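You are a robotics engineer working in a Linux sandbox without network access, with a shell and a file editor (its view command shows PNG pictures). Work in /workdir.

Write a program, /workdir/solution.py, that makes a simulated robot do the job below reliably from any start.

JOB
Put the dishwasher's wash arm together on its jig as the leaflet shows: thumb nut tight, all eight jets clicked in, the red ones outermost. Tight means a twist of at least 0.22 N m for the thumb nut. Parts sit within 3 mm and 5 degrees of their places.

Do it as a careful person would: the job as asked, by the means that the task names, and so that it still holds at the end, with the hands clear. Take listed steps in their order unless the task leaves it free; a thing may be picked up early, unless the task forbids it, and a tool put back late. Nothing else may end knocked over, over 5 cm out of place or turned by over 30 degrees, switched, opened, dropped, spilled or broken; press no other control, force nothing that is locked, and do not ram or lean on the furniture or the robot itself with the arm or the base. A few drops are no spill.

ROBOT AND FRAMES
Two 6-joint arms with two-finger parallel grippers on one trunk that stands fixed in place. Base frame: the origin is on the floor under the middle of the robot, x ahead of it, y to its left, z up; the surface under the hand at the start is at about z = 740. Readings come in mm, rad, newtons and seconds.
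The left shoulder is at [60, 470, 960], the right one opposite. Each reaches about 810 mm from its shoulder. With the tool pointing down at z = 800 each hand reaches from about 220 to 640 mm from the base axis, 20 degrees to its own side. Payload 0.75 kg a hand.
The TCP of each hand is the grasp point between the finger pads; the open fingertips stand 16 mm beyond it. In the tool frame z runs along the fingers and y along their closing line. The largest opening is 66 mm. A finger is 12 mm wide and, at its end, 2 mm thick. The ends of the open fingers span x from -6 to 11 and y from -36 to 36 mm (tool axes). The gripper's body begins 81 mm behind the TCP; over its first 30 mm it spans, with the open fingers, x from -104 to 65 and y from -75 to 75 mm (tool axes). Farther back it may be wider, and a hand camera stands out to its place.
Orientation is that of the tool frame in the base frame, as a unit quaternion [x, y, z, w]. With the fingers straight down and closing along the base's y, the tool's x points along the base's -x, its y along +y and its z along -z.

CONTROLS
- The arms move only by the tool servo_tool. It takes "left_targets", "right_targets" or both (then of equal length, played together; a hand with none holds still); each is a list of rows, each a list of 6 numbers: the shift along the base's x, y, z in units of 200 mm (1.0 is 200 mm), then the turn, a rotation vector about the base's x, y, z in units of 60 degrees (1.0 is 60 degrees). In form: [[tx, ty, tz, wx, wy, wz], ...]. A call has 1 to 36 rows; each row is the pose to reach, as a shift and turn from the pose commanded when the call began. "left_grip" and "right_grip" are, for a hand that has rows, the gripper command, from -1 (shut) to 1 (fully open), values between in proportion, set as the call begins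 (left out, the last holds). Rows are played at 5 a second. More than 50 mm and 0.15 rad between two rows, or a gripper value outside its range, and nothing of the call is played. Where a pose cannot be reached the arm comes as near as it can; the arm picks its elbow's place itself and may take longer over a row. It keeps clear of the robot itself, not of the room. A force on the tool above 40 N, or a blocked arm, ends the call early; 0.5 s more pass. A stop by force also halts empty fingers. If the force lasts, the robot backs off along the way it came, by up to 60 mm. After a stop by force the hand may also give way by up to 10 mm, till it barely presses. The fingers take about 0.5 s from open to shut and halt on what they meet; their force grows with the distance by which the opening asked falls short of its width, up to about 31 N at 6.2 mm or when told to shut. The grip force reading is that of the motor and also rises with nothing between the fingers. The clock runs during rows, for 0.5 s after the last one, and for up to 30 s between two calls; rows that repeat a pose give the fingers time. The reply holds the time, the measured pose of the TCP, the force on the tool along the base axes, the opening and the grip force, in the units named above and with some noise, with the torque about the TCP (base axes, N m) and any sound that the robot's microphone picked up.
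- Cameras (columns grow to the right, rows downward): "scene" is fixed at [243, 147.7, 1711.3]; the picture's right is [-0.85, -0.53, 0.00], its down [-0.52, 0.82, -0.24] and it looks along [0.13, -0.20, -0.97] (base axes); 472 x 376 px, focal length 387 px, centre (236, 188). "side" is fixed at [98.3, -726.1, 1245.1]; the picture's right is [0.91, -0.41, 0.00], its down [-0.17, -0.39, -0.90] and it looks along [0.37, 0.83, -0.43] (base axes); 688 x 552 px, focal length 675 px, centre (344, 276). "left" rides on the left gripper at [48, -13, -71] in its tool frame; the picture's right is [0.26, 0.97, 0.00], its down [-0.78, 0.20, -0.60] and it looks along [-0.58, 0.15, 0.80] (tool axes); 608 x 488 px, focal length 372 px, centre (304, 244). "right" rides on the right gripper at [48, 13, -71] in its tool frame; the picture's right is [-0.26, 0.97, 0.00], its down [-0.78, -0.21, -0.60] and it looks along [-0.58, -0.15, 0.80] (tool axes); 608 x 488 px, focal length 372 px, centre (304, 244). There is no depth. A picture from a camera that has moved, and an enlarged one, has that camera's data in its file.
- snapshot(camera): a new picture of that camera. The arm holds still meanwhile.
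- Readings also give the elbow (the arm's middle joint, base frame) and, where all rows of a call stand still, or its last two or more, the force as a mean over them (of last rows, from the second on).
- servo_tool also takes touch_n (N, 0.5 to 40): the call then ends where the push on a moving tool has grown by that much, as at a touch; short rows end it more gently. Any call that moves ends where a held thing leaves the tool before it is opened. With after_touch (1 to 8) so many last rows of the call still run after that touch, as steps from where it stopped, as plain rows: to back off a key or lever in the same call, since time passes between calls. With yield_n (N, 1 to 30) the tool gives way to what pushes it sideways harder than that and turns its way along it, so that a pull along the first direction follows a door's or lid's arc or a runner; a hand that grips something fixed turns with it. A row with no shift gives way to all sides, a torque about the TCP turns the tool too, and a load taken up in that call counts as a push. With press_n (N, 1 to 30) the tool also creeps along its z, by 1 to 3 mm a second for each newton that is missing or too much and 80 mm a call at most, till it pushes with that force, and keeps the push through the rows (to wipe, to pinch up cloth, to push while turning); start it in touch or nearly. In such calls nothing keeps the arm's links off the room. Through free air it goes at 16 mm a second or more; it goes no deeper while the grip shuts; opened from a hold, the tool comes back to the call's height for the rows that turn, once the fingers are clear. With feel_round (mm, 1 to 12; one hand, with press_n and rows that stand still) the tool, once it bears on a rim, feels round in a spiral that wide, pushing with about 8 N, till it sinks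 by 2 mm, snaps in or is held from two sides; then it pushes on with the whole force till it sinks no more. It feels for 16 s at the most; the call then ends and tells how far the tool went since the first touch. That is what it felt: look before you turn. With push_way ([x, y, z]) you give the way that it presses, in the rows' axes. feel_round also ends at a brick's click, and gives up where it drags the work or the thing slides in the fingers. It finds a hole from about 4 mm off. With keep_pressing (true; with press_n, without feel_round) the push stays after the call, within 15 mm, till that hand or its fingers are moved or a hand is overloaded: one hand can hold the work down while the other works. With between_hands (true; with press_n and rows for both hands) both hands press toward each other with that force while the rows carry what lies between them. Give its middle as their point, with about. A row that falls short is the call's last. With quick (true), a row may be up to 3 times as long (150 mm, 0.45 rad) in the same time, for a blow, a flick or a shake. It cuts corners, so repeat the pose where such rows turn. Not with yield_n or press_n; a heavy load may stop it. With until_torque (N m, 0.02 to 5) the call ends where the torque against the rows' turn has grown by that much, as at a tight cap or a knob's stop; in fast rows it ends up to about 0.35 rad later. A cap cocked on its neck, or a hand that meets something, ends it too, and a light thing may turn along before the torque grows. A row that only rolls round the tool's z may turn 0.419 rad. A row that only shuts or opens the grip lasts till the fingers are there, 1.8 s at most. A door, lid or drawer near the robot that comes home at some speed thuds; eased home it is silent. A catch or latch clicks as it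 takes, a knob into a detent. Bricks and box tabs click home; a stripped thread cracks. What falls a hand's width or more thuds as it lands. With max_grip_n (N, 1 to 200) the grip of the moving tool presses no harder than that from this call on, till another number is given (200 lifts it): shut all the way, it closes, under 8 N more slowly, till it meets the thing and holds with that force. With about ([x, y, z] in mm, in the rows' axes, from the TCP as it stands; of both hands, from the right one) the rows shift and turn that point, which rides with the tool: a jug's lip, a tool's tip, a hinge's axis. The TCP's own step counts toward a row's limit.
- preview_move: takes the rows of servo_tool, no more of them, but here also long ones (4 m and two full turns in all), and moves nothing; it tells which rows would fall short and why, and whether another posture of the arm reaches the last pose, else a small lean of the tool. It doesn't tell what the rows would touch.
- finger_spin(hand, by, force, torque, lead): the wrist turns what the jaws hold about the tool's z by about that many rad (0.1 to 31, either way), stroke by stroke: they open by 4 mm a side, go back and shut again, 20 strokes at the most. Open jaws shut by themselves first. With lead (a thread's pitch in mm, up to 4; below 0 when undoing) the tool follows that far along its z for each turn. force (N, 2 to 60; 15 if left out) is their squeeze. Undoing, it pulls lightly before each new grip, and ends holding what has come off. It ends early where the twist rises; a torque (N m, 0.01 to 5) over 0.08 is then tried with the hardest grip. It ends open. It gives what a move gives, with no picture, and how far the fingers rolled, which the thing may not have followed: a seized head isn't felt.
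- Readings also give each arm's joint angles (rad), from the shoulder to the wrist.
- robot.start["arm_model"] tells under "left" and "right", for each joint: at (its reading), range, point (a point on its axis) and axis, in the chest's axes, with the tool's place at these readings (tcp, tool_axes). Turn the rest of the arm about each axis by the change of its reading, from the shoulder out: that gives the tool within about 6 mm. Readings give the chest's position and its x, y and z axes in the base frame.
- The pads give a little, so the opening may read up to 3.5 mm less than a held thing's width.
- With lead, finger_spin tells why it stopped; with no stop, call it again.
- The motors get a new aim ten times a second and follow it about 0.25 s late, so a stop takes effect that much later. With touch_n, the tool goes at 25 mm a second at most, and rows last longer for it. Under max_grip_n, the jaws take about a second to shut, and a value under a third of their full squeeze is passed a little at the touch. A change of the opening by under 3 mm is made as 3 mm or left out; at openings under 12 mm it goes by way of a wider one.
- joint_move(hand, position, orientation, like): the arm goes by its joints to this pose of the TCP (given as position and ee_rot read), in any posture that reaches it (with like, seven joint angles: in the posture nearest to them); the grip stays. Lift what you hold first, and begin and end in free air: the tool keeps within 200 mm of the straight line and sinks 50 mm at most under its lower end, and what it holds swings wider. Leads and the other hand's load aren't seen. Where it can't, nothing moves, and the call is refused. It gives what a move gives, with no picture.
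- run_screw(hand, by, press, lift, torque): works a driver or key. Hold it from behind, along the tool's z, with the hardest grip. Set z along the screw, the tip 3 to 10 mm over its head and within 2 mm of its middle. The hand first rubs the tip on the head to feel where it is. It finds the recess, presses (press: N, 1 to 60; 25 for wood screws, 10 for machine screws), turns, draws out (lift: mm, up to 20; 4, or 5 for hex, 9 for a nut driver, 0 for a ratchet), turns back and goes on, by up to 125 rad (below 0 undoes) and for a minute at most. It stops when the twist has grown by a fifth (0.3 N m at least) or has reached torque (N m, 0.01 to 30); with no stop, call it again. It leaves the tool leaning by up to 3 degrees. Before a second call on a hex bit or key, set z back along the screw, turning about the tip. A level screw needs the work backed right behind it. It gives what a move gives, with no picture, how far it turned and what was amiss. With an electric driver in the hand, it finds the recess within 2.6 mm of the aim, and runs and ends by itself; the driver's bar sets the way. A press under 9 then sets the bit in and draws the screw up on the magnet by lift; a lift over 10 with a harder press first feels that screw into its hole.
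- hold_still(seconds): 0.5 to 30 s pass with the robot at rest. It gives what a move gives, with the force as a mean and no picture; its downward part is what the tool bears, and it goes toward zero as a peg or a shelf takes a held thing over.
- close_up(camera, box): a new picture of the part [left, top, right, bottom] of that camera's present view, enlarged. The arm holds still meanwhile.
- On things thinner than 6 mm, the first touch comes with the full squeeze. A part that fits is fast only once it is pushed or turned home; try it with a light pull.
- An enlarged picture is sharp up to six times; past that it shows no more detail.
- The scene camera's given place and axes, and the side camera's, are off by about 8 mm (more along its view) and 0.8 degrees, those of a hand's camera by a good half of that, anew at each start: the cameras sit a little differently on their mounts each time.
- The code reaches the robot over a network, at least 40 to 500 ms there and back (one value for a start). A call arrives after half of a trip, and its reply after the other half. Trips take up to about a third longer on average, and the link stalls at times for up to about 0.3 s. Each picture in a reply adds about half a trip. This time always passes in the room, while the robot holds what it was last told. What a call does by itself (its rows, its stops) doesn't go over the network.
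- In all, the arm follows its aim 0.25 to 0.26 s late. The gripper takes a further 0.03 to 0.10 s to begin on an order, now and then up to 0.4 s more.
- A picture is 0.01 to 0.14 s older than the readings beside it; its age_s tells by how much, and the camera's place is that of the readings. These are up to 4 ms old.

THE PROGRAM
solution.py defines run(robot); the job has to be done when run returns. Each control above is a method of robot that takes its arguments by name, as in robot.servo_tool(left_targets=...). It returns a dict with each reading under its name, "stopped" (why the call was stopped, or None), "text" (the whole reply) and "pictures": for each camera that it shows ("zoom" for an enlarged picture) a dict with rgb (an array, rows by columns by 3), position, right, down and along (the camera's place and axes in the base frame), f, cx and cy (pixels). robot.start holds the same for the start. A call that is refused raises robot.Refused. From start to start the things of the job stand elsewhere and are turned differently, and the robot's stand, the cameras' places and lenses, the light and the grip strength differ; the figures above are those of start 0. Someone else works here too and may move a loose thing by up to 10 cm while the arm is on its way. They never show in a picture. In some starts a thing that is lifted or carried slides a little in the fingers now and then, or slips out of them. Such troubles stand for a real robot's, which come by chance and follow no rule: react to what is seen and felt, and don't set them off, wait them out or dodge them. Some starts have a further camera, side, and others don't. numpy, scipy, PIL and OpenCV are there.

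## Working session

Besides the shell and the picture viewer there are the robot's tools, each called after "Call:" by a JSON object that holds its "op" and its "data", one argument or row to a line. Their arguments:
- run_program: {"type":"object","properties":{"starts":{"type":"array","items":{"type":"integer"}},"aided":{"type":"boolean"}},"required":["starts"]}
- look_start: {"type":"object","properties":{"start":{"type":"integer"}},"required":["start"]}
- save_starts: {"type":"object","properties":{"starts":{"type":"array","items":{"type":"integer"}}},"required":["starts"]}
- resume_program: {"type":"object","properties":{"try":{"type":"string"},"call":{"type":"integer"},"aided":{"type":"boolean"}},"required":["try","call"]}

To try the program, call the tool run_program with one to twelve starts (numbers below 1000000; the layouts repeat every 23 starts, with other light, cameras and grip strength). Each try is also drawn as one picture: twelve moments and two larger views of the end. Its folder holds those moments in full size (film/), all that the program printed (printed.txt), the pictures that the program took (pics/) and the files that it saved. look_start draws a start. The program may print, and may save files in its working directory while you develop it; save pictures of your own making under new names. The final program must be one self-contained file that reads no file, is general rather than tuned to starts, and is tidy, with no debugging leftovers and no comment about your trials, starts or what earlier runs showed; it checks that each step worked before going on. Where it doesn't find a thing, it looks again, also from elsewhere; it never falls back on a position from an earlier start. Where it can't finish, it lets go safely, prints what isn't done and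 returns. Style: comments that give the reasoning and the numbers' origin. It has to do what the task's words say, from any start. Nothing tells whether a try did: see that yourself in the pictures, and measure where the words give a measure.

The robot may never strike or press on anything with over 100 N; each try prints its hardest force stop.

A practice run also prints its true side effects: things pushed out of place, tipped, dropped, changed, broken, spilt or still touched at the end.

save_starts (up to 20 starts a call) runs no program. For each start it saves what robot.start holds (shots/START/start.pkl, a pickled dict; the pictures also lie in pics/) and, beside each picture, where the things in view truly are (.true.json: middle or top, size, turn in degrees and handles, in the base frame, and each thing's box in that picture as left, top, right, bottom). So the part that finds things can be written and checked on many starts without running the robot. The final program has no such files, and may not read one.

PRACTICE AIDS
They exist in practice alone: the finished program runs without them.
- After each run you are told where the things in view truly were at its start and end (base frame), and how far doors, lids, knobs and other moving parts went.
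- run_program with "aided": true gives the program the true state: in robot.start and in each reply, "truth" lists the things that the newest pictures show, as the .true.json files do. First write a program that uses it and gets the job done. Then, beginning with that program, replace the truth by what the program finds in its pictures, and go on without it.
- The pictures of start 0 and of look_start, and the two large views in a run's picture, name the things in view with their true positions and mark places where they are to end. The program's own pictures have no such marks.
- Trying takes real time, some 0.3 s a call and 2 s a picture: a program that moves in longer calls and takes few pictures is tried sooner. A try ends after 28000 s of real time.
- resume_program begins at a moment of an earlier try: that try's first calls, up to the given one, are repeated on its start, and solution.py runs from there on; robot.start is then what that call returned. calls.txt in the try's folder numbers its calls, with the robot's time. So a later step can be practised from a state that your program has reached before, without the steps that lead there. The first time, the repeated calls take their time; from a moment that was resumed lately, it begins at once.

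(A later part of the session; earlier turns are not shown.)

```bash
cd /workdir; cat src/p1_base.py src/p2_shapes.py src/p3_vision.py
```

```text
import copy
import itertools

import cv2
import numpy as np
from scipy.spatial import ConvexHull
from scipy.spatial.transform import Rotation

X_AXIS, Y_AXIS, UP = np.eye(3)
DEG = np.pi / 180


def log(*a, **k): pass
def state(*a, **k): pass
def checkpoint(*a, **k): pass


# ---------------------------------------------------------------- poses (4 x 4 matrices, mm)

def unit(v):
    return np.asarray(v, float) / (np.linalg.norm(v) + 1e-12)


def turn(vector):
    """Rotation matrix of a rotation vector."""
    return cv2.Rodrigues(np.array(vector, float).reshape(3))[0]


def turn_of(R):
    """Rotation vector of a rotation matrix."""
    return Rotation.from_matrix(R).as_rotvec()


def angle_between(a, b):
    return float(np.arccos(np.clip(unit(a) @ unit(b), -1, 1)))


def heading(angle):
    return np.array([np.cos(angle), np.sin(angle), 0.0])


def pose(p=(0, 0, 0), R=None):
    T = np.eye(4)
    T[:3, 3] = p
    if R is not None:
        T[:3, :3] = R
    return T


def inverse(T):
    return pose(-T[:3, :3].T @ T[:3, 3], T[:3, :3].T)


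def apply(T, points):
    return np.asarray(points, float) @ T[:3, :3].T + T[:3, 3]


def nudged(T, step):
    """T shifted by step[:3] and turned about its own origin by step[3:] (outer axes)."""
    return pose(T[:3, 3] + step[:3], turn(step[3:]) @ T[:3, :3])


def shifted(T, shift):
    return pose(T[:3, 3] + shift, T[:3, :3])


def step_between(A, B):
    """The step for which nudged(A, step) is B."""
    return np.r_[B[:3, 3] - A[:3, 3], turn_of(B[:3, :3] @ A[:3, :3].T)]


def turned_about(T, point, vector):
    R = turn(vector)
    return pose(point + R @ (T[:3, 3] - point), R @ T[:3, :3])


def axes_along(z, y=None):
    """Right-handed axes with this z, and a y as near to the given one as can be."""
    z = unit(z)
    if y is None:
        y = np.cross(UP, z) if abs(z[2]) < 0.9 else Y_AXIS
    x = unit(np.cross(y, z))
    return np.column_stack([x, np.cross(z, x), z])


# ---------------------------------------------------------------- shapes of the things

class Shape:
    """What a thing shows (edges, sampled each mm) and what it fills (convex solids)."""

    def __init__(self):
        self.edges = np.zeros((0, 7))      # point, tangent, count along the edge
        self.cones = []                    # (z0, r0, z1, r1): their outline depends on the eye
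        self.solids = []                   # planes (n, d), inside where n.x + d < 0
        self.hulls = []                    # the corners of each solid
        self.corners = np.zeros((0, 3))

    def line(self, a, b):
        self.edges = np.vstack([self.edges, line_samples(a, b)])
        return self

    def circle(self, z, r, x=0.0, y=0.0):
        n = max(12, int(2 * np.pi * r))
        a = np.arange(n) * 2 * np.pi / n
        self.edges = np.vstack([self.edges, np.column_stack(
            [x + r * np.cos(a), y + r * np.sin(a), np.full(n, z), -np.sin(a), np.cos(a), 0 * a, np.arange(n)])])
        return self

    def rectangle(self, z, hx, hy, x=0.0, rounding=0.0):
        for s in (-1, 1):
            self.line([x - hx + rounding, s * hy, z], [x + hx - rounding, s * hy, z])
            self.line([x + s * hx, rounding - hy, z], [x + s * hx, hy - rounding, z])
        return self

    def hull(self, points):
        planes = ConvexHull(points).equations
        self.solids.append(planes[np.unique(np.round(planes, 4), axis=0, return_index=True)[1]])
        self.hulls.append(points)
        self.corners = np.vstack(self.hulls)
        self.low, self.high = self.corners.min(0), self.corners.max(0)
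        return self

    def box(self, xs, ys, zs):
        return self.hull(np.array([[x, y, z] for x in xs for y in ys for z in zs], float))

    def lathe(self, profile, rims):
        """A round, convex piece about z from (z, radius) pairs; rims lists those that show as a circle."""
        a = np.arange(16) * np.pi / 8
        self.hull(np.array([[r * np.cos(t), r * np.sin(t), z] for z, r in profile for t in a]))
        self.cones += [(*low, *high) for low, high in zip(profile, profile[1:])]
        for i in rims:
            self.circle(*profile[i])
        return self

    def skin(self, spacing):
        """Points all over its surface."""
        points = []
        for corners in self.hulls:
            for a, b, c in corners[ConvexHull(corners).simplices]:
                n = int(2 * max(np.linalg.norm([a - b, b - c, c - a], axis=1)) / spacing) + 1
                i, j = np.triu_indices(n + 1)
                points.append(a + np.outer(i, b - a) / n + np.outer(n - j, c - a) / n)
        points = np.vstack(points)
        return np.vstack([self.corners, points[np.unique(np.round(points / spacing), axis=0, return_index=True)[1]]])

    def samples(self, eye):
        """All edge samples as seen from eye (own frame): the fixed ones and the round outlines."""
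        out = [self.edges]
        for z0, r0, z1, r1 in self.cones:
            cosine = (r0 + (r1 - r0) / (z1 - z0) * (eye[2] - z0)) / (np.hypot(*eye[:2]) + 1e-9)
            if abs(cosine) < 1:
                for s in (-1, 1):
                    u = heading(np.arctan2(eye[1], eye[0]) + s * np.arccos(cosine))
                    out.append(line_samples(r0 * u + z0 * UP, r1 * u + z1 * UP))
        return np.vstack(out)


def line_samples(a, b):
    a, b = np.array(a, float), np.array(b, float)
    n = max(1, int(np.linalg.norm(b - a)))
    k = np.arange(n)
    return np.column_stack([a + np.outer((k + 0.5) / n, b - a), np.tile(unit(b - a), (n, 1)), k])


# The dimensions (mm) were measured on enlarged pictures of the parts. Each thing has its origin
# in the middle of its underside, a jet in the middle of its head's cylinder, z from stem to tip.
HUB_TOP, FLANGE, BAR, ARM_HEIGHT, RING_HEIGHT, SPINDLE_TOP = 30.0, 8.0, 18.0, 28.0, 12.0, 91.3
BLUE_HOLES, RED_HOLES = (-118, -82, -46, 46, 82, 118), (-154, 154)
JET_RADIUS, JET_END, JET_SHOULDER, JET_TIP = 8.5, -16.5, -6.5, 11.5


def jig_shape():
    s = Shape().box((-114.2, 114.2), (-34.4, 34.4), (0, 6)).rectangle(6, 114.2, 34.4)
    s.lathe([(6, 20), (HUB_TOP, 20)], [1]).lathe([(HUB_TOP, 4.9), (90, 4.9), (SPINDLE_TOP, 4)], [0, 2])
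    for x in (-98, 98):
        s.box((x - 4.3, x + 4.3), (-23, 23), (6, 37.5)).rectangle(6, 4.3, 23, x)
        for side in (-1, 1):
            s.circle(8, 3.9, np.sign(x) * 60, side * 25)
            s.hull(np.array([[x + dx, side * y, z] for dx in (-4.3, 4.3) for y in (16.6, 23) for z in (37.5, 45)]
                            + [[x + dx, side * y, 51.4] for dx in (-2.5, 2.5) for y in (20.5, 23)]))
            for dx in (-4.3, 4.3):
                s.line([x + dx, side * 23, 6], [x + dx, side * 23, 45])
                s.line([x + dx, side * 16.6, 37.5], [x + dx, side * 16.6, 45])
            s.line([x + side * 4.3, -16.6, 37.5], [x + side * 4.3, 16.6, 37.5])
    return s


def arm_shape():
    s = Shape().box((-172, 172), (-16, 16), (0, BAR)).rectangle(BAR, 172, 15.8, rounding=8)
    s.lathe([(BAR, 15.8), (ARM_HEIGHT, 15.8)], [1]).circle(ARM_HEIGHT - 1, 9.5)
    for x in BLUE_HOLES + RED_HOLES:
        s.circle(BAR, 6.05 if x in RED_HOLES else 4.63, x)
    return s


def drainer_shape():
    s = Shape().box((-90, 90), (-42, 42), (0, 16)).rectangle(16, 90, 42).rectangle(0, 90, 42)
    for x in (-70.5, -23.5, 23.5, 70.5):       # the holes that look the same either way round
        s.circle(16, 5.03, x, np.sign(x) * 23.5)
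    return s


def jet_shape(stem):
    return (Shape().lathe([(JET_END, stem - 1.38), (JET_END + 2.5, stem), (JET_SHOULDER, stem)], [0])
            .lathe([(JET_SHOULDER, JET_RADIUS), (6.5, JET_RADIUS), (JET_TIP, 5.0)], [0, 1, 2]))


SHAPES = {
    "jig": jig_shape(),
    "wash arm": arm_shape(),
    "drainer": drainer_shape(),
    "mat": Shape().box((-256, 256), (-190, 190), (-3, -1)).rectangle(0, 256, 190, rounding=16),
    "tray": Shape().box((-63, 63), (-53, 53), (0, 31)),
    "bush": Shape().lathe([(0, 17), (FLANGE, 17)], [0, 1]).lathe([(FLANGE, 9), (32.6, 9), (34, 7.8)], [1])
    .circle(34, 5.3),
    "thrust ring": Shape().lathe([(0, 16), (RING_HEIGHT, 16)], [0, 1]).circle(RING_HEIGHT, 6.1),
    "thumb nut": Shape().lathe([(0, 11), (6, 11)], [0]).lathe([(6, 17), (18, 16.8)], [0, 1]).circle(17.3, 5.6),
    "blue jet": jet_shape(4.5),
    "red jet": jet_shape(6.05),
}


def finger_corners(gap, side, back):
    """Corners of a finger's section, back mm behind its end, in the tool frame.

    The finger is a wedge; the slopes were fitted to its outline in the hand camera."""
    return np.array([[x, side * (gap / 2 + y), 16 - back]
                     for x in (FINGER_X - 5 - 0.384 * back, FINGER_X + 5 + 0.192 * back)
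                     for y in (0.108 * back - 0.07, 1.4 + 0.445 * back)])


FINGER_X = 4.2


def finger_shape(gap):
    s = Shape()
    for side in (-1, 1):
        end, middle, root = (finger_corners(gap, side, back) for back in (0, 42, 58))
        s.hull(np.vstack([end, middle]))
        # The rounded root bulges toward the camera; it only hides, its outline isn't used.
        s.hull(np.vstack([middle] + [root + [dx, 0, dz] for dx in (0, 9) for dz in (4, -14)]))
        s.line(end[0], middle[0]).line(end[3], middle[3]).line(end[0], end[2]).line(end[1], end[3])
    return s


def hand_skins():
    """Points on one finger (shut, on the +y side) and on the rest of the hand, in the tool frame.

    The body's boxes were read off pictures of the hand: rail, wrist, the block at -x, the camera."""
    finger = Shape().hull(np.vstack([finger_corners(0, 1, back) for back in (0, 30)])).skin(2.5)
    root = Shape().hull(np.vstack([finger_corners(0, 1, back) for back in (30, 52)])).box((-22, 24), (4, 28), (-70, -36))
    body = (Shape().box((-24, 24), (-76, 76), (-102, -66)).box((-30, 26), (-32, 32), (-215, -102))
            .box((-108, -60), (-24, 24), (-140, -92)).box((-60, -30), (-20, 20), (-140, -108))
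            .box((24, 66), (-24, 24), (-94, -66)))
    return np.vstack([finger, root.skin(7)]), body.skin(11), body.corners


FINGER_SKIN, BODY_SKIN, BODY_CORNERS = hand_skins()


class Thing:
    def __init__(self, kind, T, shape=None):
        self.kind, self.T, self.shape = kind, T, shape or SHAPES[kind]
        self.fitted = False                # sits in its place of the assembly

    @property
    def p(self):
        return self.T[:3, 3]

    @property
    def axis(self):
        return self.T[:3, 2]

    def moved(self, T):
        """A stand-in of this thing at another pose."""
        return Thing(self.kind, T, self.shape)

    def ball(self):
        low, high = self.shape.low, self.shape.high
        return apply(self.T, (low + high) / 2), np.linalg.norm(high - low) / 2

    def distance(self, points):
        """About how far the points are outside it (below 0: inside)."""
        local = apply(inverse(self.T), points)
        return np.min([(local @ P[:, :3].T + P[:, 3]).max(-1) for P in self.shape.solids], axis=0)


# ---------------------------------------------------------------- seeing: fitting shapes to edges

class View:
    """A picture with its camera, whose pose T has the columns right, down, along."""

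    def __init__(self, picture, T=None):
        self.rgb, self.f = picture["rgb"], picture["f"]
        self.centre = np.array([picture["cx"], picture["cy"]]) - 0.5
        self.size = np.array(self.rgb.shape[1::-1])
        axes = np.column_stack([picture[k] for k in ("right", "down", "along")])
        self.given = pose(picture["position"], Rotation.from_matrix(axes).as_matrix())
        self.T = self.given if T is None else T
        # The root of the brightness makes edges in shade count about as much as those in glare.
        self.image = cv2.GaussianBlur(16 * np.sqrt(self.rgb.astype(np.float32) + 8), (0, 0), 0.8)

    def project(self, points):
        v = apply(inverse(self.T), points)
        return v[..., :2] / np.maximum(v[..., 2:], 1.0) * self.f + self.centre

    def shows(self, points, border=4):
        uv = self.project(points)
        return ((uv > border) & (uv < self.size - 1 - border)).all(-1) & ((points - self.T[:3, 3]) @ self.T[:3, 2] > 10)

    def ray(self, uv):
        return unit(self.T[:3, :3] @ np.r_[(np.asarray(uv) - self.centre) / self.f, 1])

    def on_level(self, uv, z):
        ray = self.ray(uv)
        return self.T[:3, 3] + ray * (z - self.T[2, 3]) / ray[2]

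    def pixels(self, image, uv):
        uv = uv.astype(np.float32)
        return cv2.remap(image, uv[..., 0], uv[..., 1], cv2.INTER_LINEAR, borderMode=cv2.BORDER_REPLICATE)


def hidden(eye, points, things, grow=-0.3):
    """Which points lie behind one of the things, these taken as grow mm larger."""
    out = np.zeros(len(points), bool)
    rays = points - eye
    for thing in things:
        centre, radius = thing.ball()
        along = np.clip(rays @ (centre - eye) / (rays * rays).sum(1), 0, 1)
        near = np.flatnonzero(~out & (np.linalg.norm(eye + along[:, None] * rays - centre, axis=1) < radius + 2))
        if not len(near):
            continue
        start, way = apply(inverse(thing.T), eye), rays[near] @ thing.T[:3, :3]
        for P in thing.shape.solids:
            rate = way @ P[:, :3].T + 1e-12
            t = -(P[:, :3] @ start + P[:, 3] - grow) / rate
            out[near] |= np.where(rate < 0, t, 0).max(1).clip(0) < np.where(rate > 0, t, 1).min(1).clip(None, 1)
    return out


def visible_edges(view, thing, others, masks=(), spacing=4.0):
    """The thing's edge samples (own frame) that the view shows, about spacing px apart.

    masks are things of less sure outline (the own hand); they hide a little more."""
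    eye = view.T[:3, 3]
    E = thing.shape.samples(apply(inverse(thing.T), eye))
    E = E[view.shows(apply(thing.T, E[:, :3]))]
    if not len(E):
        return E
    points = apply(thing.T, E[:, :3])
    per_mm = np.linalg.norm(view.project(points + E[:, 3:6] @ thing.T[:3, :3].T) - view.project(points), axis=1)
    keep = E[:, 6] % np.maximum(1, np.round(spacing / (per_mm + 1e-6))) == 0
    E, points = E[keep], points[keep]
    return E[~(hidden(eye, points, [thing] + [t for t in others if t is not thing]) | hidden(eye, points, masks, 0.8))]


def edge_geometry(view, thing, E):
    """Pixels and picture normals of edge samples, their points, and px along the normal per mm."""
    points = apply(thing.T, E[:, :3])
    uv = view.project(points)
    tangent = view.project(points + 0.05 * E[:, 3:6] @ thing.T[:3, :3].T) - uv
    normal = tangent[:, ::-1] * [-1, 1] / (np.linalg.norm(tangent, axis=1)[:, None] + 1e-12)
    depth = (points - view.T[:3, 3]) @ view.T[:3, 2]
    slope = np.column_stack([normal * view.f, -((uv - view.centre) * normal).sum(1)]) / depth[:, None]
    return uv, normal, points, slope @ view.T[:3, :3].T


def nearest_edge(view, uv, normal, spread):
    """Offset (px) along each normal to the likeliest edge of the picture, and trust in it (0 to 1)."""
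    d = np.arange(-2.5 * spread - 1.5, 2.5 * spread + 1.6, 0.5)
    line = uv[:, None] + d[:, None] * normal[:, None]
    sideways = 1.5 * normal[:, None, ::-1] * [-1, 1]
    left, middle, right = (view.pixels(view.image, line + k * sideways) for k in (-1, 0, 1))
    profile = (left + middle + right) / 3
    across = np.linalg.norm(profile[:, 2:] - profile[:, :-2], axis=2)
    # An edge that runs another way than the model's changes sideways, too, and counts less.
    strength = (across - 0.5 * np.linalg.norm(right - left, axis=2)[:, 1:-1] / 3)[:, 1:-1]
    d = d[2:-2]
    peak = (across[:, 1:-1] >= across[:, 2:]) & (across[:, 1:-1] > across[:, :-2])
    score = peak * np.clip(strength - 2, 0, 30) * np.exp(-0.5 * (d / spread) ** 2)
    row, best = np.arange(len(uv)), score.argmax(1)
    a, b, c = (across[row, best + k] for k in range(3))
    offset = d[best] + np.clip(0.25 * (a - c) / np.minimum(a - 2 * b + c, -1e-6), -0.5, 0.5)
    return offset, np.clip((strength[row, best] - 2.5) / 8, 0, 1) * (score.max(1) > 0)


EDGE_NOISE = 0.8       # px; twice the scatter, since neighbouring samples share their errors
FINE = (3, 2, 1.4, 1.2)
WIDE = (8, 7, 6, 5, 4) + FINE


def fit(sights, free, spreads=FINE, others=(), masks=()):
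    """Moves cameras and things till the things' edges lie on the pictures' edges.

    sights maps each view to the things in it; others and masks only hide. free maps a thing, or a
    tuple of views from one camera, to its 6 x k matrix of likely errors: the columns are steps (see
    nudged) of one standard deviation. Returns each thing's support (the share of its visible samples
    that lie on an edge, and their number) and the covariances."""
    slots, size = {}, 0
    for key, basis in free.items():
        slots[key], size = slice(size, size + basis.shape[1]), size + basis.shape[1]
    movers = {key: key if isinstance(key, tuple) else (key,) for key in free}
    first = {key: movers[key][0].T for key in free}
    x, H = np.zeros(size), np.eye(size)
    for count, spread in enumerate(spreads):
        if count == 0 or spread == FINE[1]:
            pairs = [(v, t, visible_edges(v, t, [*things, *others], masks)) for v, things in sights.items() for t in things]
            pairs = [pair for pair in pairs if len(pair[2])]
        H, g, tally = np.eye(size), -x, {t: np.zeros(2) for things in sights.values() for t in things}
        for view, thing, E in pairs:
            uv, normal, points, slope = edge_geometry(view, thing, E)
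            offset, trust = nearest_edge(view, uv, normal, spread)
            tally[thing] += [((np.abs(offset) < 1.3) * np.minimum(1, 3 * trust)).sum(), len(E)]
            weight = trust / (1 + (offset / (0.8 * spread)) ** 2) ** 2 / max(EDGE_NOISE, 0.5 * spread) ** 2
            J = np.zeros((len(E), size))
            for key, basis in free.items():
                sign = 1 if key is thing else -1 if view in movers[key] else 0
                if sign:
                    lever = points - movers[key][0].T[:3, 3]
                    J[:, slots[key]] = sign * np.hstack([slope, np.cross(lever, slope)]) @ basis
            H += J.T @ (J * weight[:, None])
            g = g + J.T @ (weight * offset)
        if size:
            x = x + np.linalg.solve(H, g)
        for key, basis in free.items():
            for mover in movers[key]:
                mover.T = nudged(first[key], basis @ x[slots[key]])
    covariance = np.linalg.inv(H)
    return ({t: (n[0] / max(n[1], 1), int(n[1])) for t, n in tally.items()},
            {key: basis @ covariance[slots[key], slots[key]] @ basis.T for key, basis in free.items()})


def loose(shift, spin=0.0, tilt=0.0, rise=0.0):
    """Likely errors of a thing on a level surface (mm and rad), for fit."""
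    return np.diag([shift, shift, rise, tilt, tilt, spin])


def direction_field(image, shrink, blur):
    """Edge directions as (cos 2a, sin 2a), near 1 long on any clear edge, shrunk and blurred."""
    gx, gy = (cv2.Sobel(image, cv2.CV_32F, *k, scale=0.125) for k in ((1, 0), (0, 1)))
    xx, yy, xy = (gx * gx).sum(2), (gy * gy).sum(2), (gx * gy).sum(2)
    field = np.dstack([xx - yy, 2 * xy]) / (xx + yy + 40)[..., None]
    return cv2.GaussianBlur(cv2.resize(field, None, fx=1 / shrink, fy=1 / shrink, interpolation=cv2.INTER_AREA),
                            (0, 0), blur)


def direction_template(uv, normal, shape, weight=1.0):
    template = np.zeros((*shape, 2), np.float32)
    at = np.round(uv).astype(int)
    ok = ((at >= 0) & (at < shape[::-1])).all(1)
    value = np.column_stack([normal[:, 0] ** 2 - normal[:, 1] ** 2, 2 * normal[:, 0] * normal[:, 1]]) * weight
    np.add.at(template, (at[ok, 1], at[ok, 0]), value[ok])
    return template


def rough_camera_poses(view, things, masks, reach, count=3):
    """Camera poses, turned by up to reach (rad) and moved along the view, under which the edges agree best."""
    parts = [edge_geometry(view, t, E) for t in things for E in [visible_edges(view, t, things, masks)] if len(E)]
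    if not parts:
        return []
    uv, normal, points = (np.vstack([part[k] for part in parts]) for k in range(3))
    depth = np.median((points - view.T[:3, 3]) @ view.T[:3, 2])
    field, pad = direction_field(view.image, 4, 0.8), int(reach * view.f / 4) + 2
    padded = cv2.copyMakeBorder(field, pad, pad, pad, pad, cv2.BORDER_CONSTANT)
    found = []
    for spin in np.arange(-int(reach / 0.025), int(reach / 0.025) + 1) * 0.025:
        Q = turn(spin * UP)[:2, :2]
        for scale in (0.94, 0.97, 1, 1.03, 1.06):
            at = (scale * (uv - view.centre) @ Q.T + view.centre + 0.5) / 4 - 0.5
            score = cv2.matchTemplate(padded, direction_template(at, normal @ Q.T, field.shape[:2]), cv2.TM_CCORR)
            _, best, _, place = cv2.minMaxLoc(score)
            found.append((best, spin, scale, (np.array(place) - pad) * 4 / view.f))
    return [view.T @ pose([0, 0, depth * (1 - 1 / scale)], turn([0, 0, -spin]) @ turn([dv, -du, 0]))
            for _, spin, scale, (du, dv) in sorted(found, key=lambda f: -f[0])[:count]]
```

```bash
cd /workdir; cat src/p4_arm.py
```

```text
# ---------------------------------------------------------------- the arms

class Trouble(Exception):
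    """A step didn't work out; whoever catches it looks again and tries anew."""


class Rethink(Trouble):
    """A closer look has spoilt a plan; the map is still good."""


def about(axis, angle):
    """Rotation matrices about x, y or z (0, 1, 2), for one angle or many."""
    angle = np.asarray(angle, float)
    R = np.zeros(angle.shape + (3, 3))
    i, j = (axis + 1) % 3, (axis + 2) % 3
    R[..., axis, axis] = 1
    R[..., i, i] = R[..., j, j] = np.cos(angle)
    R[..., j, i], R[..., i, j] = np.sin(angle), -np.sin(angle)
    return R


JOINTS = [0, 1, 3, 4, 5, 6]            # of the seven readings; the third joint doesn't move


class Kinematics:
    """Waist, shoulder, elbow and a wrist of three joints that meet in a point.

    The angles are: the arm's bearing, the upper arm's lean, the elbow's bend (0: straight),
    forearm roll, wrist pitch and tool roll. Sizes and ranges come from the robot's arm model."""

    def __init__(self, start, hand):
        model = start["arm_model"][hand]
        shoulder, elbow, wrist = (np.array(model["point"][i]) for i in (1, 3, 5))
        self.shoulder = shoulder + start["chest position"]
        self.upper, self.fore = np.linalg.norm(elbow - shoulder), np.linalg.norm(wrist - elbow)
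        self.tool = np.linalg.norm(model["tcp"] - wrist)
        crank = angle_between(elbow - shoulder, UP) * np.sign(model["at"][1] + 0.2) - model["at"][1]
        self.zero = np.array([0, crank, -crank, 0, 0, 0])
        mirror = np.sign(model["axis"][0][2])
        self.signs = np.array([mirror, 1, 1, mirror, 1, mirror])
        self.low, self.high = np.array(model["range"])[JOINTS].T + self.zero
        # A straight elbow or wrist counts as an end, too: there the joints race for a small move.
        self.low[[2, 3, 4]], self.high[3] = (0.2, -2.2, 0.15), 2.2

    def from_readings(self, angles, position):
        """The angles as read (to 0.5 mrad), made finer by the position, which is read to 0.1 mm."""
        q = np.array(angles)[JOINTS] * self.signs + self.zero
        J = self.jacobian(q)[:3]
        return q + J.T @ np.linalg.solve(J @ J.T + 100 ** 2 * np.eye(3), position - self.forward(q)[0][:3, 3])

    def forward(self, q):
        """The tool's pose, and a point on each joint's axis with that axis."""
        waist = about(2, q[0])
        fore = waist @ about(1, q[1] + q[2] - np.pi / 2)
        rolled = fore @ about(0, q[3])
        hand = rolled @ about(1, q[4]) @ about(0, q[5])
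        elbow = self.shoulder + self.upper * (waist @ about(1, q[1]))[:, 2]
        wrist = elbow + self.fore * fore[:, 0]
        T = pose(wrist + self.tool * hand[:, 0], hand[:, ::-1] * [-1, 1, 1])
        return (T, np.array([self.shoulder, self.shoulder, elbow, wrist, wrist, wrist]),
                np.array([UP, waist[:, 1], waist[:, 1], fore[:, 0], rolled[:, 1], hand[:, 0]]))

    def jacobian(self, q):
        T, points, axes = self.forward(q)
        return np.vstack([np.cross(axes, T[:3, 3] - points).T, axes.T])

    def joints(self, T):
        """The angles for one tool pose or many, with the elbow up and the wrist pitched down."""
        R = T[..., :3, :3]
        v = T[..., :3, 3] - self.tool * R[..., 2] - self.shoulder
        far = np.linalg.norm(v, axis=-1)
        bend = np.arccos(np.clip((far ** 2 - self.upper ** 2 - self.fore ** 2) / (2 * self.upper * self.fore), -1, 1))
        lean = np.arccos(v[..., 2] / far) - np.arctan2(self.fore * np.sin(bend), self.upper + self.fore * np.cos(bend))
        bearing = np.arctan2(v[..., 1], v[..., 0])
        fore = about(2, bearing) @ about(1, lean + bend - np.pi / 2)
        W = np.swapaxes(fore, -1, -2) @ (R[..., ::-1] * [1, 1, -1])
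        return np.stack([bearing, lean, bend, np.arctan2(W[..., 1, 0], -W[..., 2, 0]),
                         np.arccos(np.clip(W[..., 0, 0], -1, 1)), np.arctan2(W[..., 0, 1], W[..., 0, 2])], axis=-1)

    def slack(self, q):
        """The least angle left to a joint's end."""
        return np.minimum(q - self.low, self.high - q).min(-1)

    def deck_room(self, q):
        """How far the hand is from the deck that the arms stand on. Previews of moves put the zone that
        the robot keeps out of at 122 mm before and 135 mm below the shoulders; 4 mm are added."""
        finger = FINGER_SKIN + 20 * Y_AXIS
        points = apply(self.forward(q)[0], np.vstack([BODY_SKIN, finger, finger * [1, -1, 1]]))
        return ((points - self.shoulder)[:, [0, 2]] - [126, -131]).max(1).min()


class Calibration:
    """Learns from pictures how the true tool pose differs from the one that the motors report.

    A Kalman filter over: an offset of each joint, of the tool, of the arm's foot, sag in
    proportion to reach, and a small rest that holds only near the posture where it was seen."""

    SPREAD = np.r_[[0.02, 0.02, 0.02, 0.04, 0.04, 0.04], [2, 2, 2, 0.01, 0.01], [15, 15, 10, 0.012, 0.012],
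                   [0.004, 0.004, 0.004], [0.4, 0.4, 0.4, 0.0015, 0.0015, 0.0015]]

    def __init__(self, kinematics):
        self.kinematics = kinematics
        self.x, self.P, self.last = np.zeros(len(self.SPREAD)), np.diag(self.SPREAD ** 2), None

    def kept(self, q):
        return 0.0 if self.last is None else np.exp(-np.linalg.norm(q - self.last) / 0.7)

    def effects(self, q):
        T, points, axes = self.kinematics.forward(q)
        p, R, J = T[:3, 3], T[:3, :3], self.kinematics.jacobian(q)
        foot = np.block([[np.eye(3), np.cross(np.eye(3)[:2], p - points[0]).T], [np.zeros((3, 3)), np.eye(3)[:, :2]]])
        lever = (np.cross(p - points, -UP) * axes).sum(1) / [1, 500, 300, 200, 200, 1]
        return np.hstack([J, np.kron(np.eye(2), R)[:, :5], foot, (J * lever)[:, [1, 2, 4]], np.eye(6)])

    def state_at(self, q):
        fade = np.r_[np.ones(len(self.x) - 6), np.full(6, self.kept(q))]
        return self.x * fade, self.P * np.outer(fade, fade) + np.diag((1 - fade ** 2) * self.SPREAD ** 2)

    def error(self, q):
        return self.effects(q) @ self.state_at(q)[0]

    def rough_joints(self, tools):
        """The readings at which the tool truly has these poses (many at once), good to about 2 mm."""
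        joints, tool, foot, sag = np.split(self.x, [6, 11, 16, 19])[:4]
        foot = shifted(turned_about(pose(), self.kinematics.shoulder, np.r_[foot[3:], 0]), foot[:3])
        q = self.kinematics.joints(inverse(foot) @ tools @ inverse(pose(tool[:3], turn(np.r_[tool[3:], 0]))))
        return q - joints - [0, sag[0], sag[1], 0, sag[2] / 2, 0]

    def doubt(self, q):
        """Covariance of the true tool pose."""
        A = self.effects(q)
        return A @ self.state_at(q)[1] @ A.T

    def loosen(self, share):
        """Takes back some of the trust in what was learnt."""
        self.P = self.P + np.diag((share * self.SPREAD) ** 2)

    def learn(self, q, change, covariance):
        """Takes in a fit that began at the expected pose, with doubt(q) as its prior."""
        A, (x, P) = self.effects(q), self.state_at(q)
        S = A @ P @ A.T
        gain = P @ A.T @ np.linalg.inv(S)
        self.x, self.P, self.last = x + gain @ change, P - gain @ (S - covariance) @ gain.T, q


def nominal_mount(hand):
    """The hand camera in the tool frame, as the robot's description gives it."""
    s = 1 if hand == "right" else -1
    axes = [[-0.256 * s, 0.967, 0], [-0.776, -0.205 * s, -0.597], [-0.577, -0.153 * s, 0.802]]
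    return pose([48, 12.7 * s, -71], Rotation.from_matrix(np.transpose(axes)).as_matrix())


# A joint stays put till its command leads it by about this much (rad; from slow moves to and fro).
PLAY = np.array([2.5, 16, 6, 2, 2, 3]) / 1000
LEAD = np.array([12, 40, 25, 15, 25, 15]) / 1000       # in free air it never leads by more
STIFFNESS = np.array([250, 275, 390, 61, 135, 40]) * 1000.0      # N mm a rad, from pushes on the jig
TOUCH = 4.5                            # N; in free air the joints' friction reads as up to 2.5
STILL = np.array([0.4, 1.5, 0.8, 2, 2, 4]) / 1000      # less than this is no move of a joint


def eased(rows):
    """Shares of a way, one a row, that start and end gently and go 1 / rows of it at the fastest."""
    n = int(np.pi / 2 * rows) + 1
    return 0.5 - 0.5 * np.cos(np.pi * np.arange(1, n + 1) / n)


class Arm:
    """One arm. All poses that go in and out are true ones, in the frame of the table's map."""

    def __init__(self, robot, hand):
        self.robot, self.hand, self.reply = robot, hand, robot.start
        self.kinematics = Kinematics(robot.start, hand)
        self.calibration = Calibration(self.kinematics)
        self.mount, self.mount_known = nominal_mount(hand), False
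        self.lead = np.zeros(6)            # how far the command is ahead of the joints
        self.side = np.zeros(6)            # the way that each joint moved last
        self.held, self.hold, self.in_hand = None, None, None
        self.parked = self.calibrated = self.snapped = False

    # --- readings

    def reading(self, name):
        return self.reply[f"{self.hand}_{name}"]

    @property
    def gap(self):
        return self.reading("finger_gap")

    @property
    def q(self):
        return self.kinematics.from_readings(self.reading("joint angles"), self.reading("position"))

    @property
    def T(self):
        return self.pose_at(self.q)

    def pose_at(self, q):
        return nudged(self.kinematics.forward(q)[0], self.calibration.error(q))

    def joints_for(self, T):
        q = self.kinematics.joints(T)
        for _ in range(3):
            error = self.calibration.error(q)
            q = self.kinematics.joints(pose(T[:3, 3] - error[:3], turn(-error[3:]) @ T[:3, :3]))
        return q

    def holds(self):
        """Whether the fingers are still on the thing; the pads give by up to 3.5 mm."""
        return self.held is not None and self.gap > self.hold.width - 5

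    def masks(self):
        """What hides the bench from the hand's camera."""
        fingers = Thing("fingers", self.T, finger_shape(self.gap))
        return [fingers] + ([self.held.moved(self.T @ self.in_hand)] if self.held else [])

    # --- moving

    def send(self, commands, **options):
        """Plays joint commands as rows, from the command that stands; returns why it stopped, if so."""
        base = self.q + self.lead
        options = {f"{self.hand}_grip" if k == "grip" else k: v for k, v in options.items()}
        for i in range(0, len(commands), 20):
            start = self.kinematics.forward(base)[0]
            rows = [(step_between(start, self.kinematics.forward(c)[0]) / np.repeat([200, np.pi / 3], 3)).tolist()
                    for c in commands[i:i + 20]]
            self.reply = self.robot.servo_tool(**{f"{self.hand}_targets": rows}, **options)
            self.snapped |= any(line.startswith("heard") and "snap" in line for line in self.reply["text"].splitlines())
            if self.reply["stopped"]:
                self.lead = np.zeros(6)
                return self.reply["stopped"]
            base = commands[i:i + 20][-1]
        self.lead = np.clip(base - self.q, -0.2, 0.2)
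        return None

    def filled(self, commands):
        """The commands with others put in between, to keep each row within the robot's 50 mm and 0.15 rad."""
        out, waiting = [self.q + self.lead], commands[::-1]
        while waiting:
            step = step_between(self.kinematics.forward(out[-1])[0], self.kinematics.forward(waiting[-1])[0])
            n = int(max(np.linalg.norm(step[:3]) / 47, np.linalg.norm(step[3:]) / 0.14, np.abs(waiting[-1] - out[-1]).max() / 0.3))
            if n:
                waiting.append(out[-1] + (waiting[-1] - out[-1]) / (n + 1))
            else:
                out.append(waiting.pop())
        return out[1:]

    def play(self, path, wait=1, share=1.0, **options):
        """Moves through joint angles, one a row; returns why it stopped, if so.

        A joint that turns back is led through this share of its play."""
        if len(path) > 1:
            # The command isn't reported, and pressing moves it; this keeps the reckoning from drifting.
            self.lead = np.clip(self.lead, -LEAD, LEAD)
        before, side, commands = self.q, self.side, []
        for q in path:
            side = np.where(np.abs(q - before) > STILL, np.sign(q - before), side)
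            commands.append(q + self.lead + share * PLAY * (side - self.side))
            before = q
        stop = self.send(self.filled(commands + commands[-1:] * wait), **options)
        self.side = side
        return stop

    def follow(self, path, wait=1, share=1.0):
        stop = self.play(path, wait, share)
        if stop:
            raise Trouble(f"the {self.hand} arm was {stop}")

    def nearest_joints(self, T):
        return np.clip(self.joints_for(T), self.kinematics.low + 0.01, self.kinematics.high - 0.01)

    def line(self, start, T, mm=12.0, rad=0.07):
        """Joint angles along the straight way from start to T."""
        step = step_between(start, T)
        shares = eased(max(np.linalg.norm(step[:3]) / mm, np.linalg.norm(step[3:]) / rad))
        return [self.nearest_joints(nudged(start, step * share)) for share in shares]

    def sweep(self, start, q):
        """Joint angles along the straight way in joint space, at up to 40 mm or 0.13 rad a row."""
        rates = [self.kinematics.jacobian(start + share * (q - start)) @ (q - start) for share in (0.2, 0.5, 0.8)]
        rows = max(max(np.linalg.norm(r[:3]) / 55, np.linalg.norm(r[3:]) / 0.17) for r in rates)
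        return [start + share * (q - start) for share in eased(rows)]

    def move(self, T, mm=12.0):
        """Goes straight to T through free air; it ends some millimetres off."""
        self.follow(self.line(self.T, T, mm))

    def step(self, change):
        """A small step (see nudged). The joints' own jolts loosen them, so half the play is enough."""
        q, lead, side = self.q, self.lead, self.side
        weight = np.repeat([1, 40], 3)         # a degree of lean counts as 0.7 mm
        J = self.kinematics.jacobian(q) * weight[:, None]
        wanted, downward = np.linalg.solve(J, weight * change), np.linalg.solve(J, np.r_[-UP, 0, 0, 0])
        # On the way down the wrist makes a small correction rather than that the shoulder or elbow turn back.
        free = (PLAY < 0.005) | (wanted * downward > 0) | (np.abs(wanted) > 0.012) | (change[2] > 0)
        wanted[free], wanted[~free] = np.linalg.lstsq(J[:, free], weight * change, rcond=None)[0], 0
        self.follow([q + wanted], wait=0, share=0.5)
        stuck = (np.abs(self.q - q) < 2 * STILL) & (PLAY > 0.01)
        self.side = np.where(stuck, np.clip(side + (self.lead - lead) / PLAY, -1, 1), self.side)

    def steer(self, T, drop):
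        """One step toward T, down by drop at most. Each new aim is about 0.4 mm off at random, so
        the step takes out only 0.6 of the error; that holds the tool within about 0.6 mm of its line."""
        change = 0.6 * step_between(self.T, T)
        change[2] = max(1.25 * change[2], -drop)
        self.step(change)

    def reach(self, T, within=0.9, room=4.0, early=2.5):
        """Comes down to T, the last 22 mm less than room off its line; a touch up to early mm over T ends it.

        Fingers that land on something higher up are lifted off it and come down anew."""
        touch, bumps = np.clip(self.reading("wrist_force")[2] + 4, TOUCH + 2, 10), 0
        for _ in range(24):
            miss = step_between(self.T, T)
            aside, height, felt = np.hypot(*miss[:2]), -miss[2], self.reading("wrist_force")[2] > touch
            if aside < 1.5 * within and abs(height) < within or felt and height < early and aside < 3:
                break
            log('   r', miss[:3], np.array(self.reading('wrist_force')), (self.lead * 1000).round(), self.side)
            if felt:
                bumps += 1
                self.move(shifted(self.T, 10 * UP), 5)
                if bumps > 2:
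                    raise Rethink(f"the {self.hand} hand lands on something")
            else:
                lined_up = aside < min(1.5 + height / 4, max(0.8 * room, 0.9) + max(height - 22, 0) / 3)
                self.steer(T, 5.0 if lined_up else 1.0)
        log('reach', _, step_between(self.T, T) * [1, 1, 1, 57, 57, 57])
        if np.linalg.norm((self.T - T)[:3, 3]) > 3 + max(within, early):
            raise Trouble(f"the {self.hand} hand doesn't get to its place")

    def press(self, T, point, force, seated=-np.inf, rock=0.0):
        """Goes down the vertical through T against up to that force at the point (tool frame), till a snap
        or till it bears on something less than seated mm over T. Then eases off; returns the hardest push.

        A command straight below would push sideways about as hard, so each joint gets its share of the load."""
        def loaded(load):
            return self.kinematics.jacobian(self.q).T @ np.r_[load, np.cross(self.T[:3, :3] @ point, load)] / STIFFNESS

        hardest, heights = 0.0, [np.inf] * 3
        for count in range(40):
            felt, miss = np.array(self.reading("wrist_force")), step_between(self.T, T)
            hardest, change = max(hardest, felt[2]), 0.4 * miss * [1, 1, 0, 1, 1, 1]
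            heights.append(-miss[2])
            spent = felt[2] > force - 1.5 and (not rock or heights[-4] - heights[-1] < 0.5)
            if self.snapped or spent or felt[2] > TOUCH + 0.5 and heights[-1] < seated or miss[2] > 7:
                break
            if felt[2] < TOUCH - 1:
                self.step(change - np.r_[0, 0, np.clip(-miss[2] / 2, 2, 3 + 3 * count), 0, 0, 0])
            else:
                # A slight twist to and fro frees a wedge, and so does a tilt by rock (rad) that goes round.
                change[3:] += 0.008 * (-1) ** count * UP + rock * heading(2.1 * count)
                steering = np.linalg.solve(self.kinematics.jacobian(self.q), change)
                if self.send([self.q + self.lead + steering + loaded(np.r_[0.3 * felt[:2], -min(force - felt[2], 6)])]):
                    return force
            log('press', state(self, T, True))
        self.send([self.q + self.lead + loaded(0.75 * felt)])
        log('eased', state(self, T, True))
        return hardest

    def grip(self, gap, force=200, wait=4):
        """Asks for an opening (mm; 0 shuts with the given force) while the arm stays as it is."""
        self.send([self.q + self.lead] * wait, grip=float(np.clip(gap / 33 - 1, -1, 1)), max_grip_n=force)

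    def view(self):
        return View(self.robot.snapshot(camera=self.hand)["pictures"][self.hand], self.T @ self.mount)

    def find_mount(self):
        """Finds where the camera sits on the hand, from the fingers' outlines at several openings."""
        sights = {}
        for gap in (8, 22, 36, 50):
            self.grip(gap)
            view = self.view()
            sights[view] = [Thing("fingers", pose(), finger_shape(self.gap))]
        views, results = tuple(sights), []
        # The cameras are said to be off by some mm and half a degree: start from several places.
        for shift in [np.zeros(3), *(3 * s * self.mount[:3, k] for s in (-1, 1) for k in (0, 1))]:
            for view in views:
                view.T = shifted(self.mount, shift)
            support = fit(sights, {views: np.diag([3, 3, 3, 0.008, 0.008, 0.008])}, WIDE)[0]
            results.append((np.mean([share for share, _ in support.values()]), views[0].T))
        log('mount', self.hand, [round(r[0], 2) for r in results], step_between(self.mount, max(results, key=lambda r: r[0])[1]) * [1, 1, 1, 57, 57, 57])
        score, mount = max(results, key=lambda r: r[0])
        if score < 0.5:
            raise Trouble(f"the {self.hand} fingers aren't seen clearly")
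        self.mount, self.mount_known = mount, True
```

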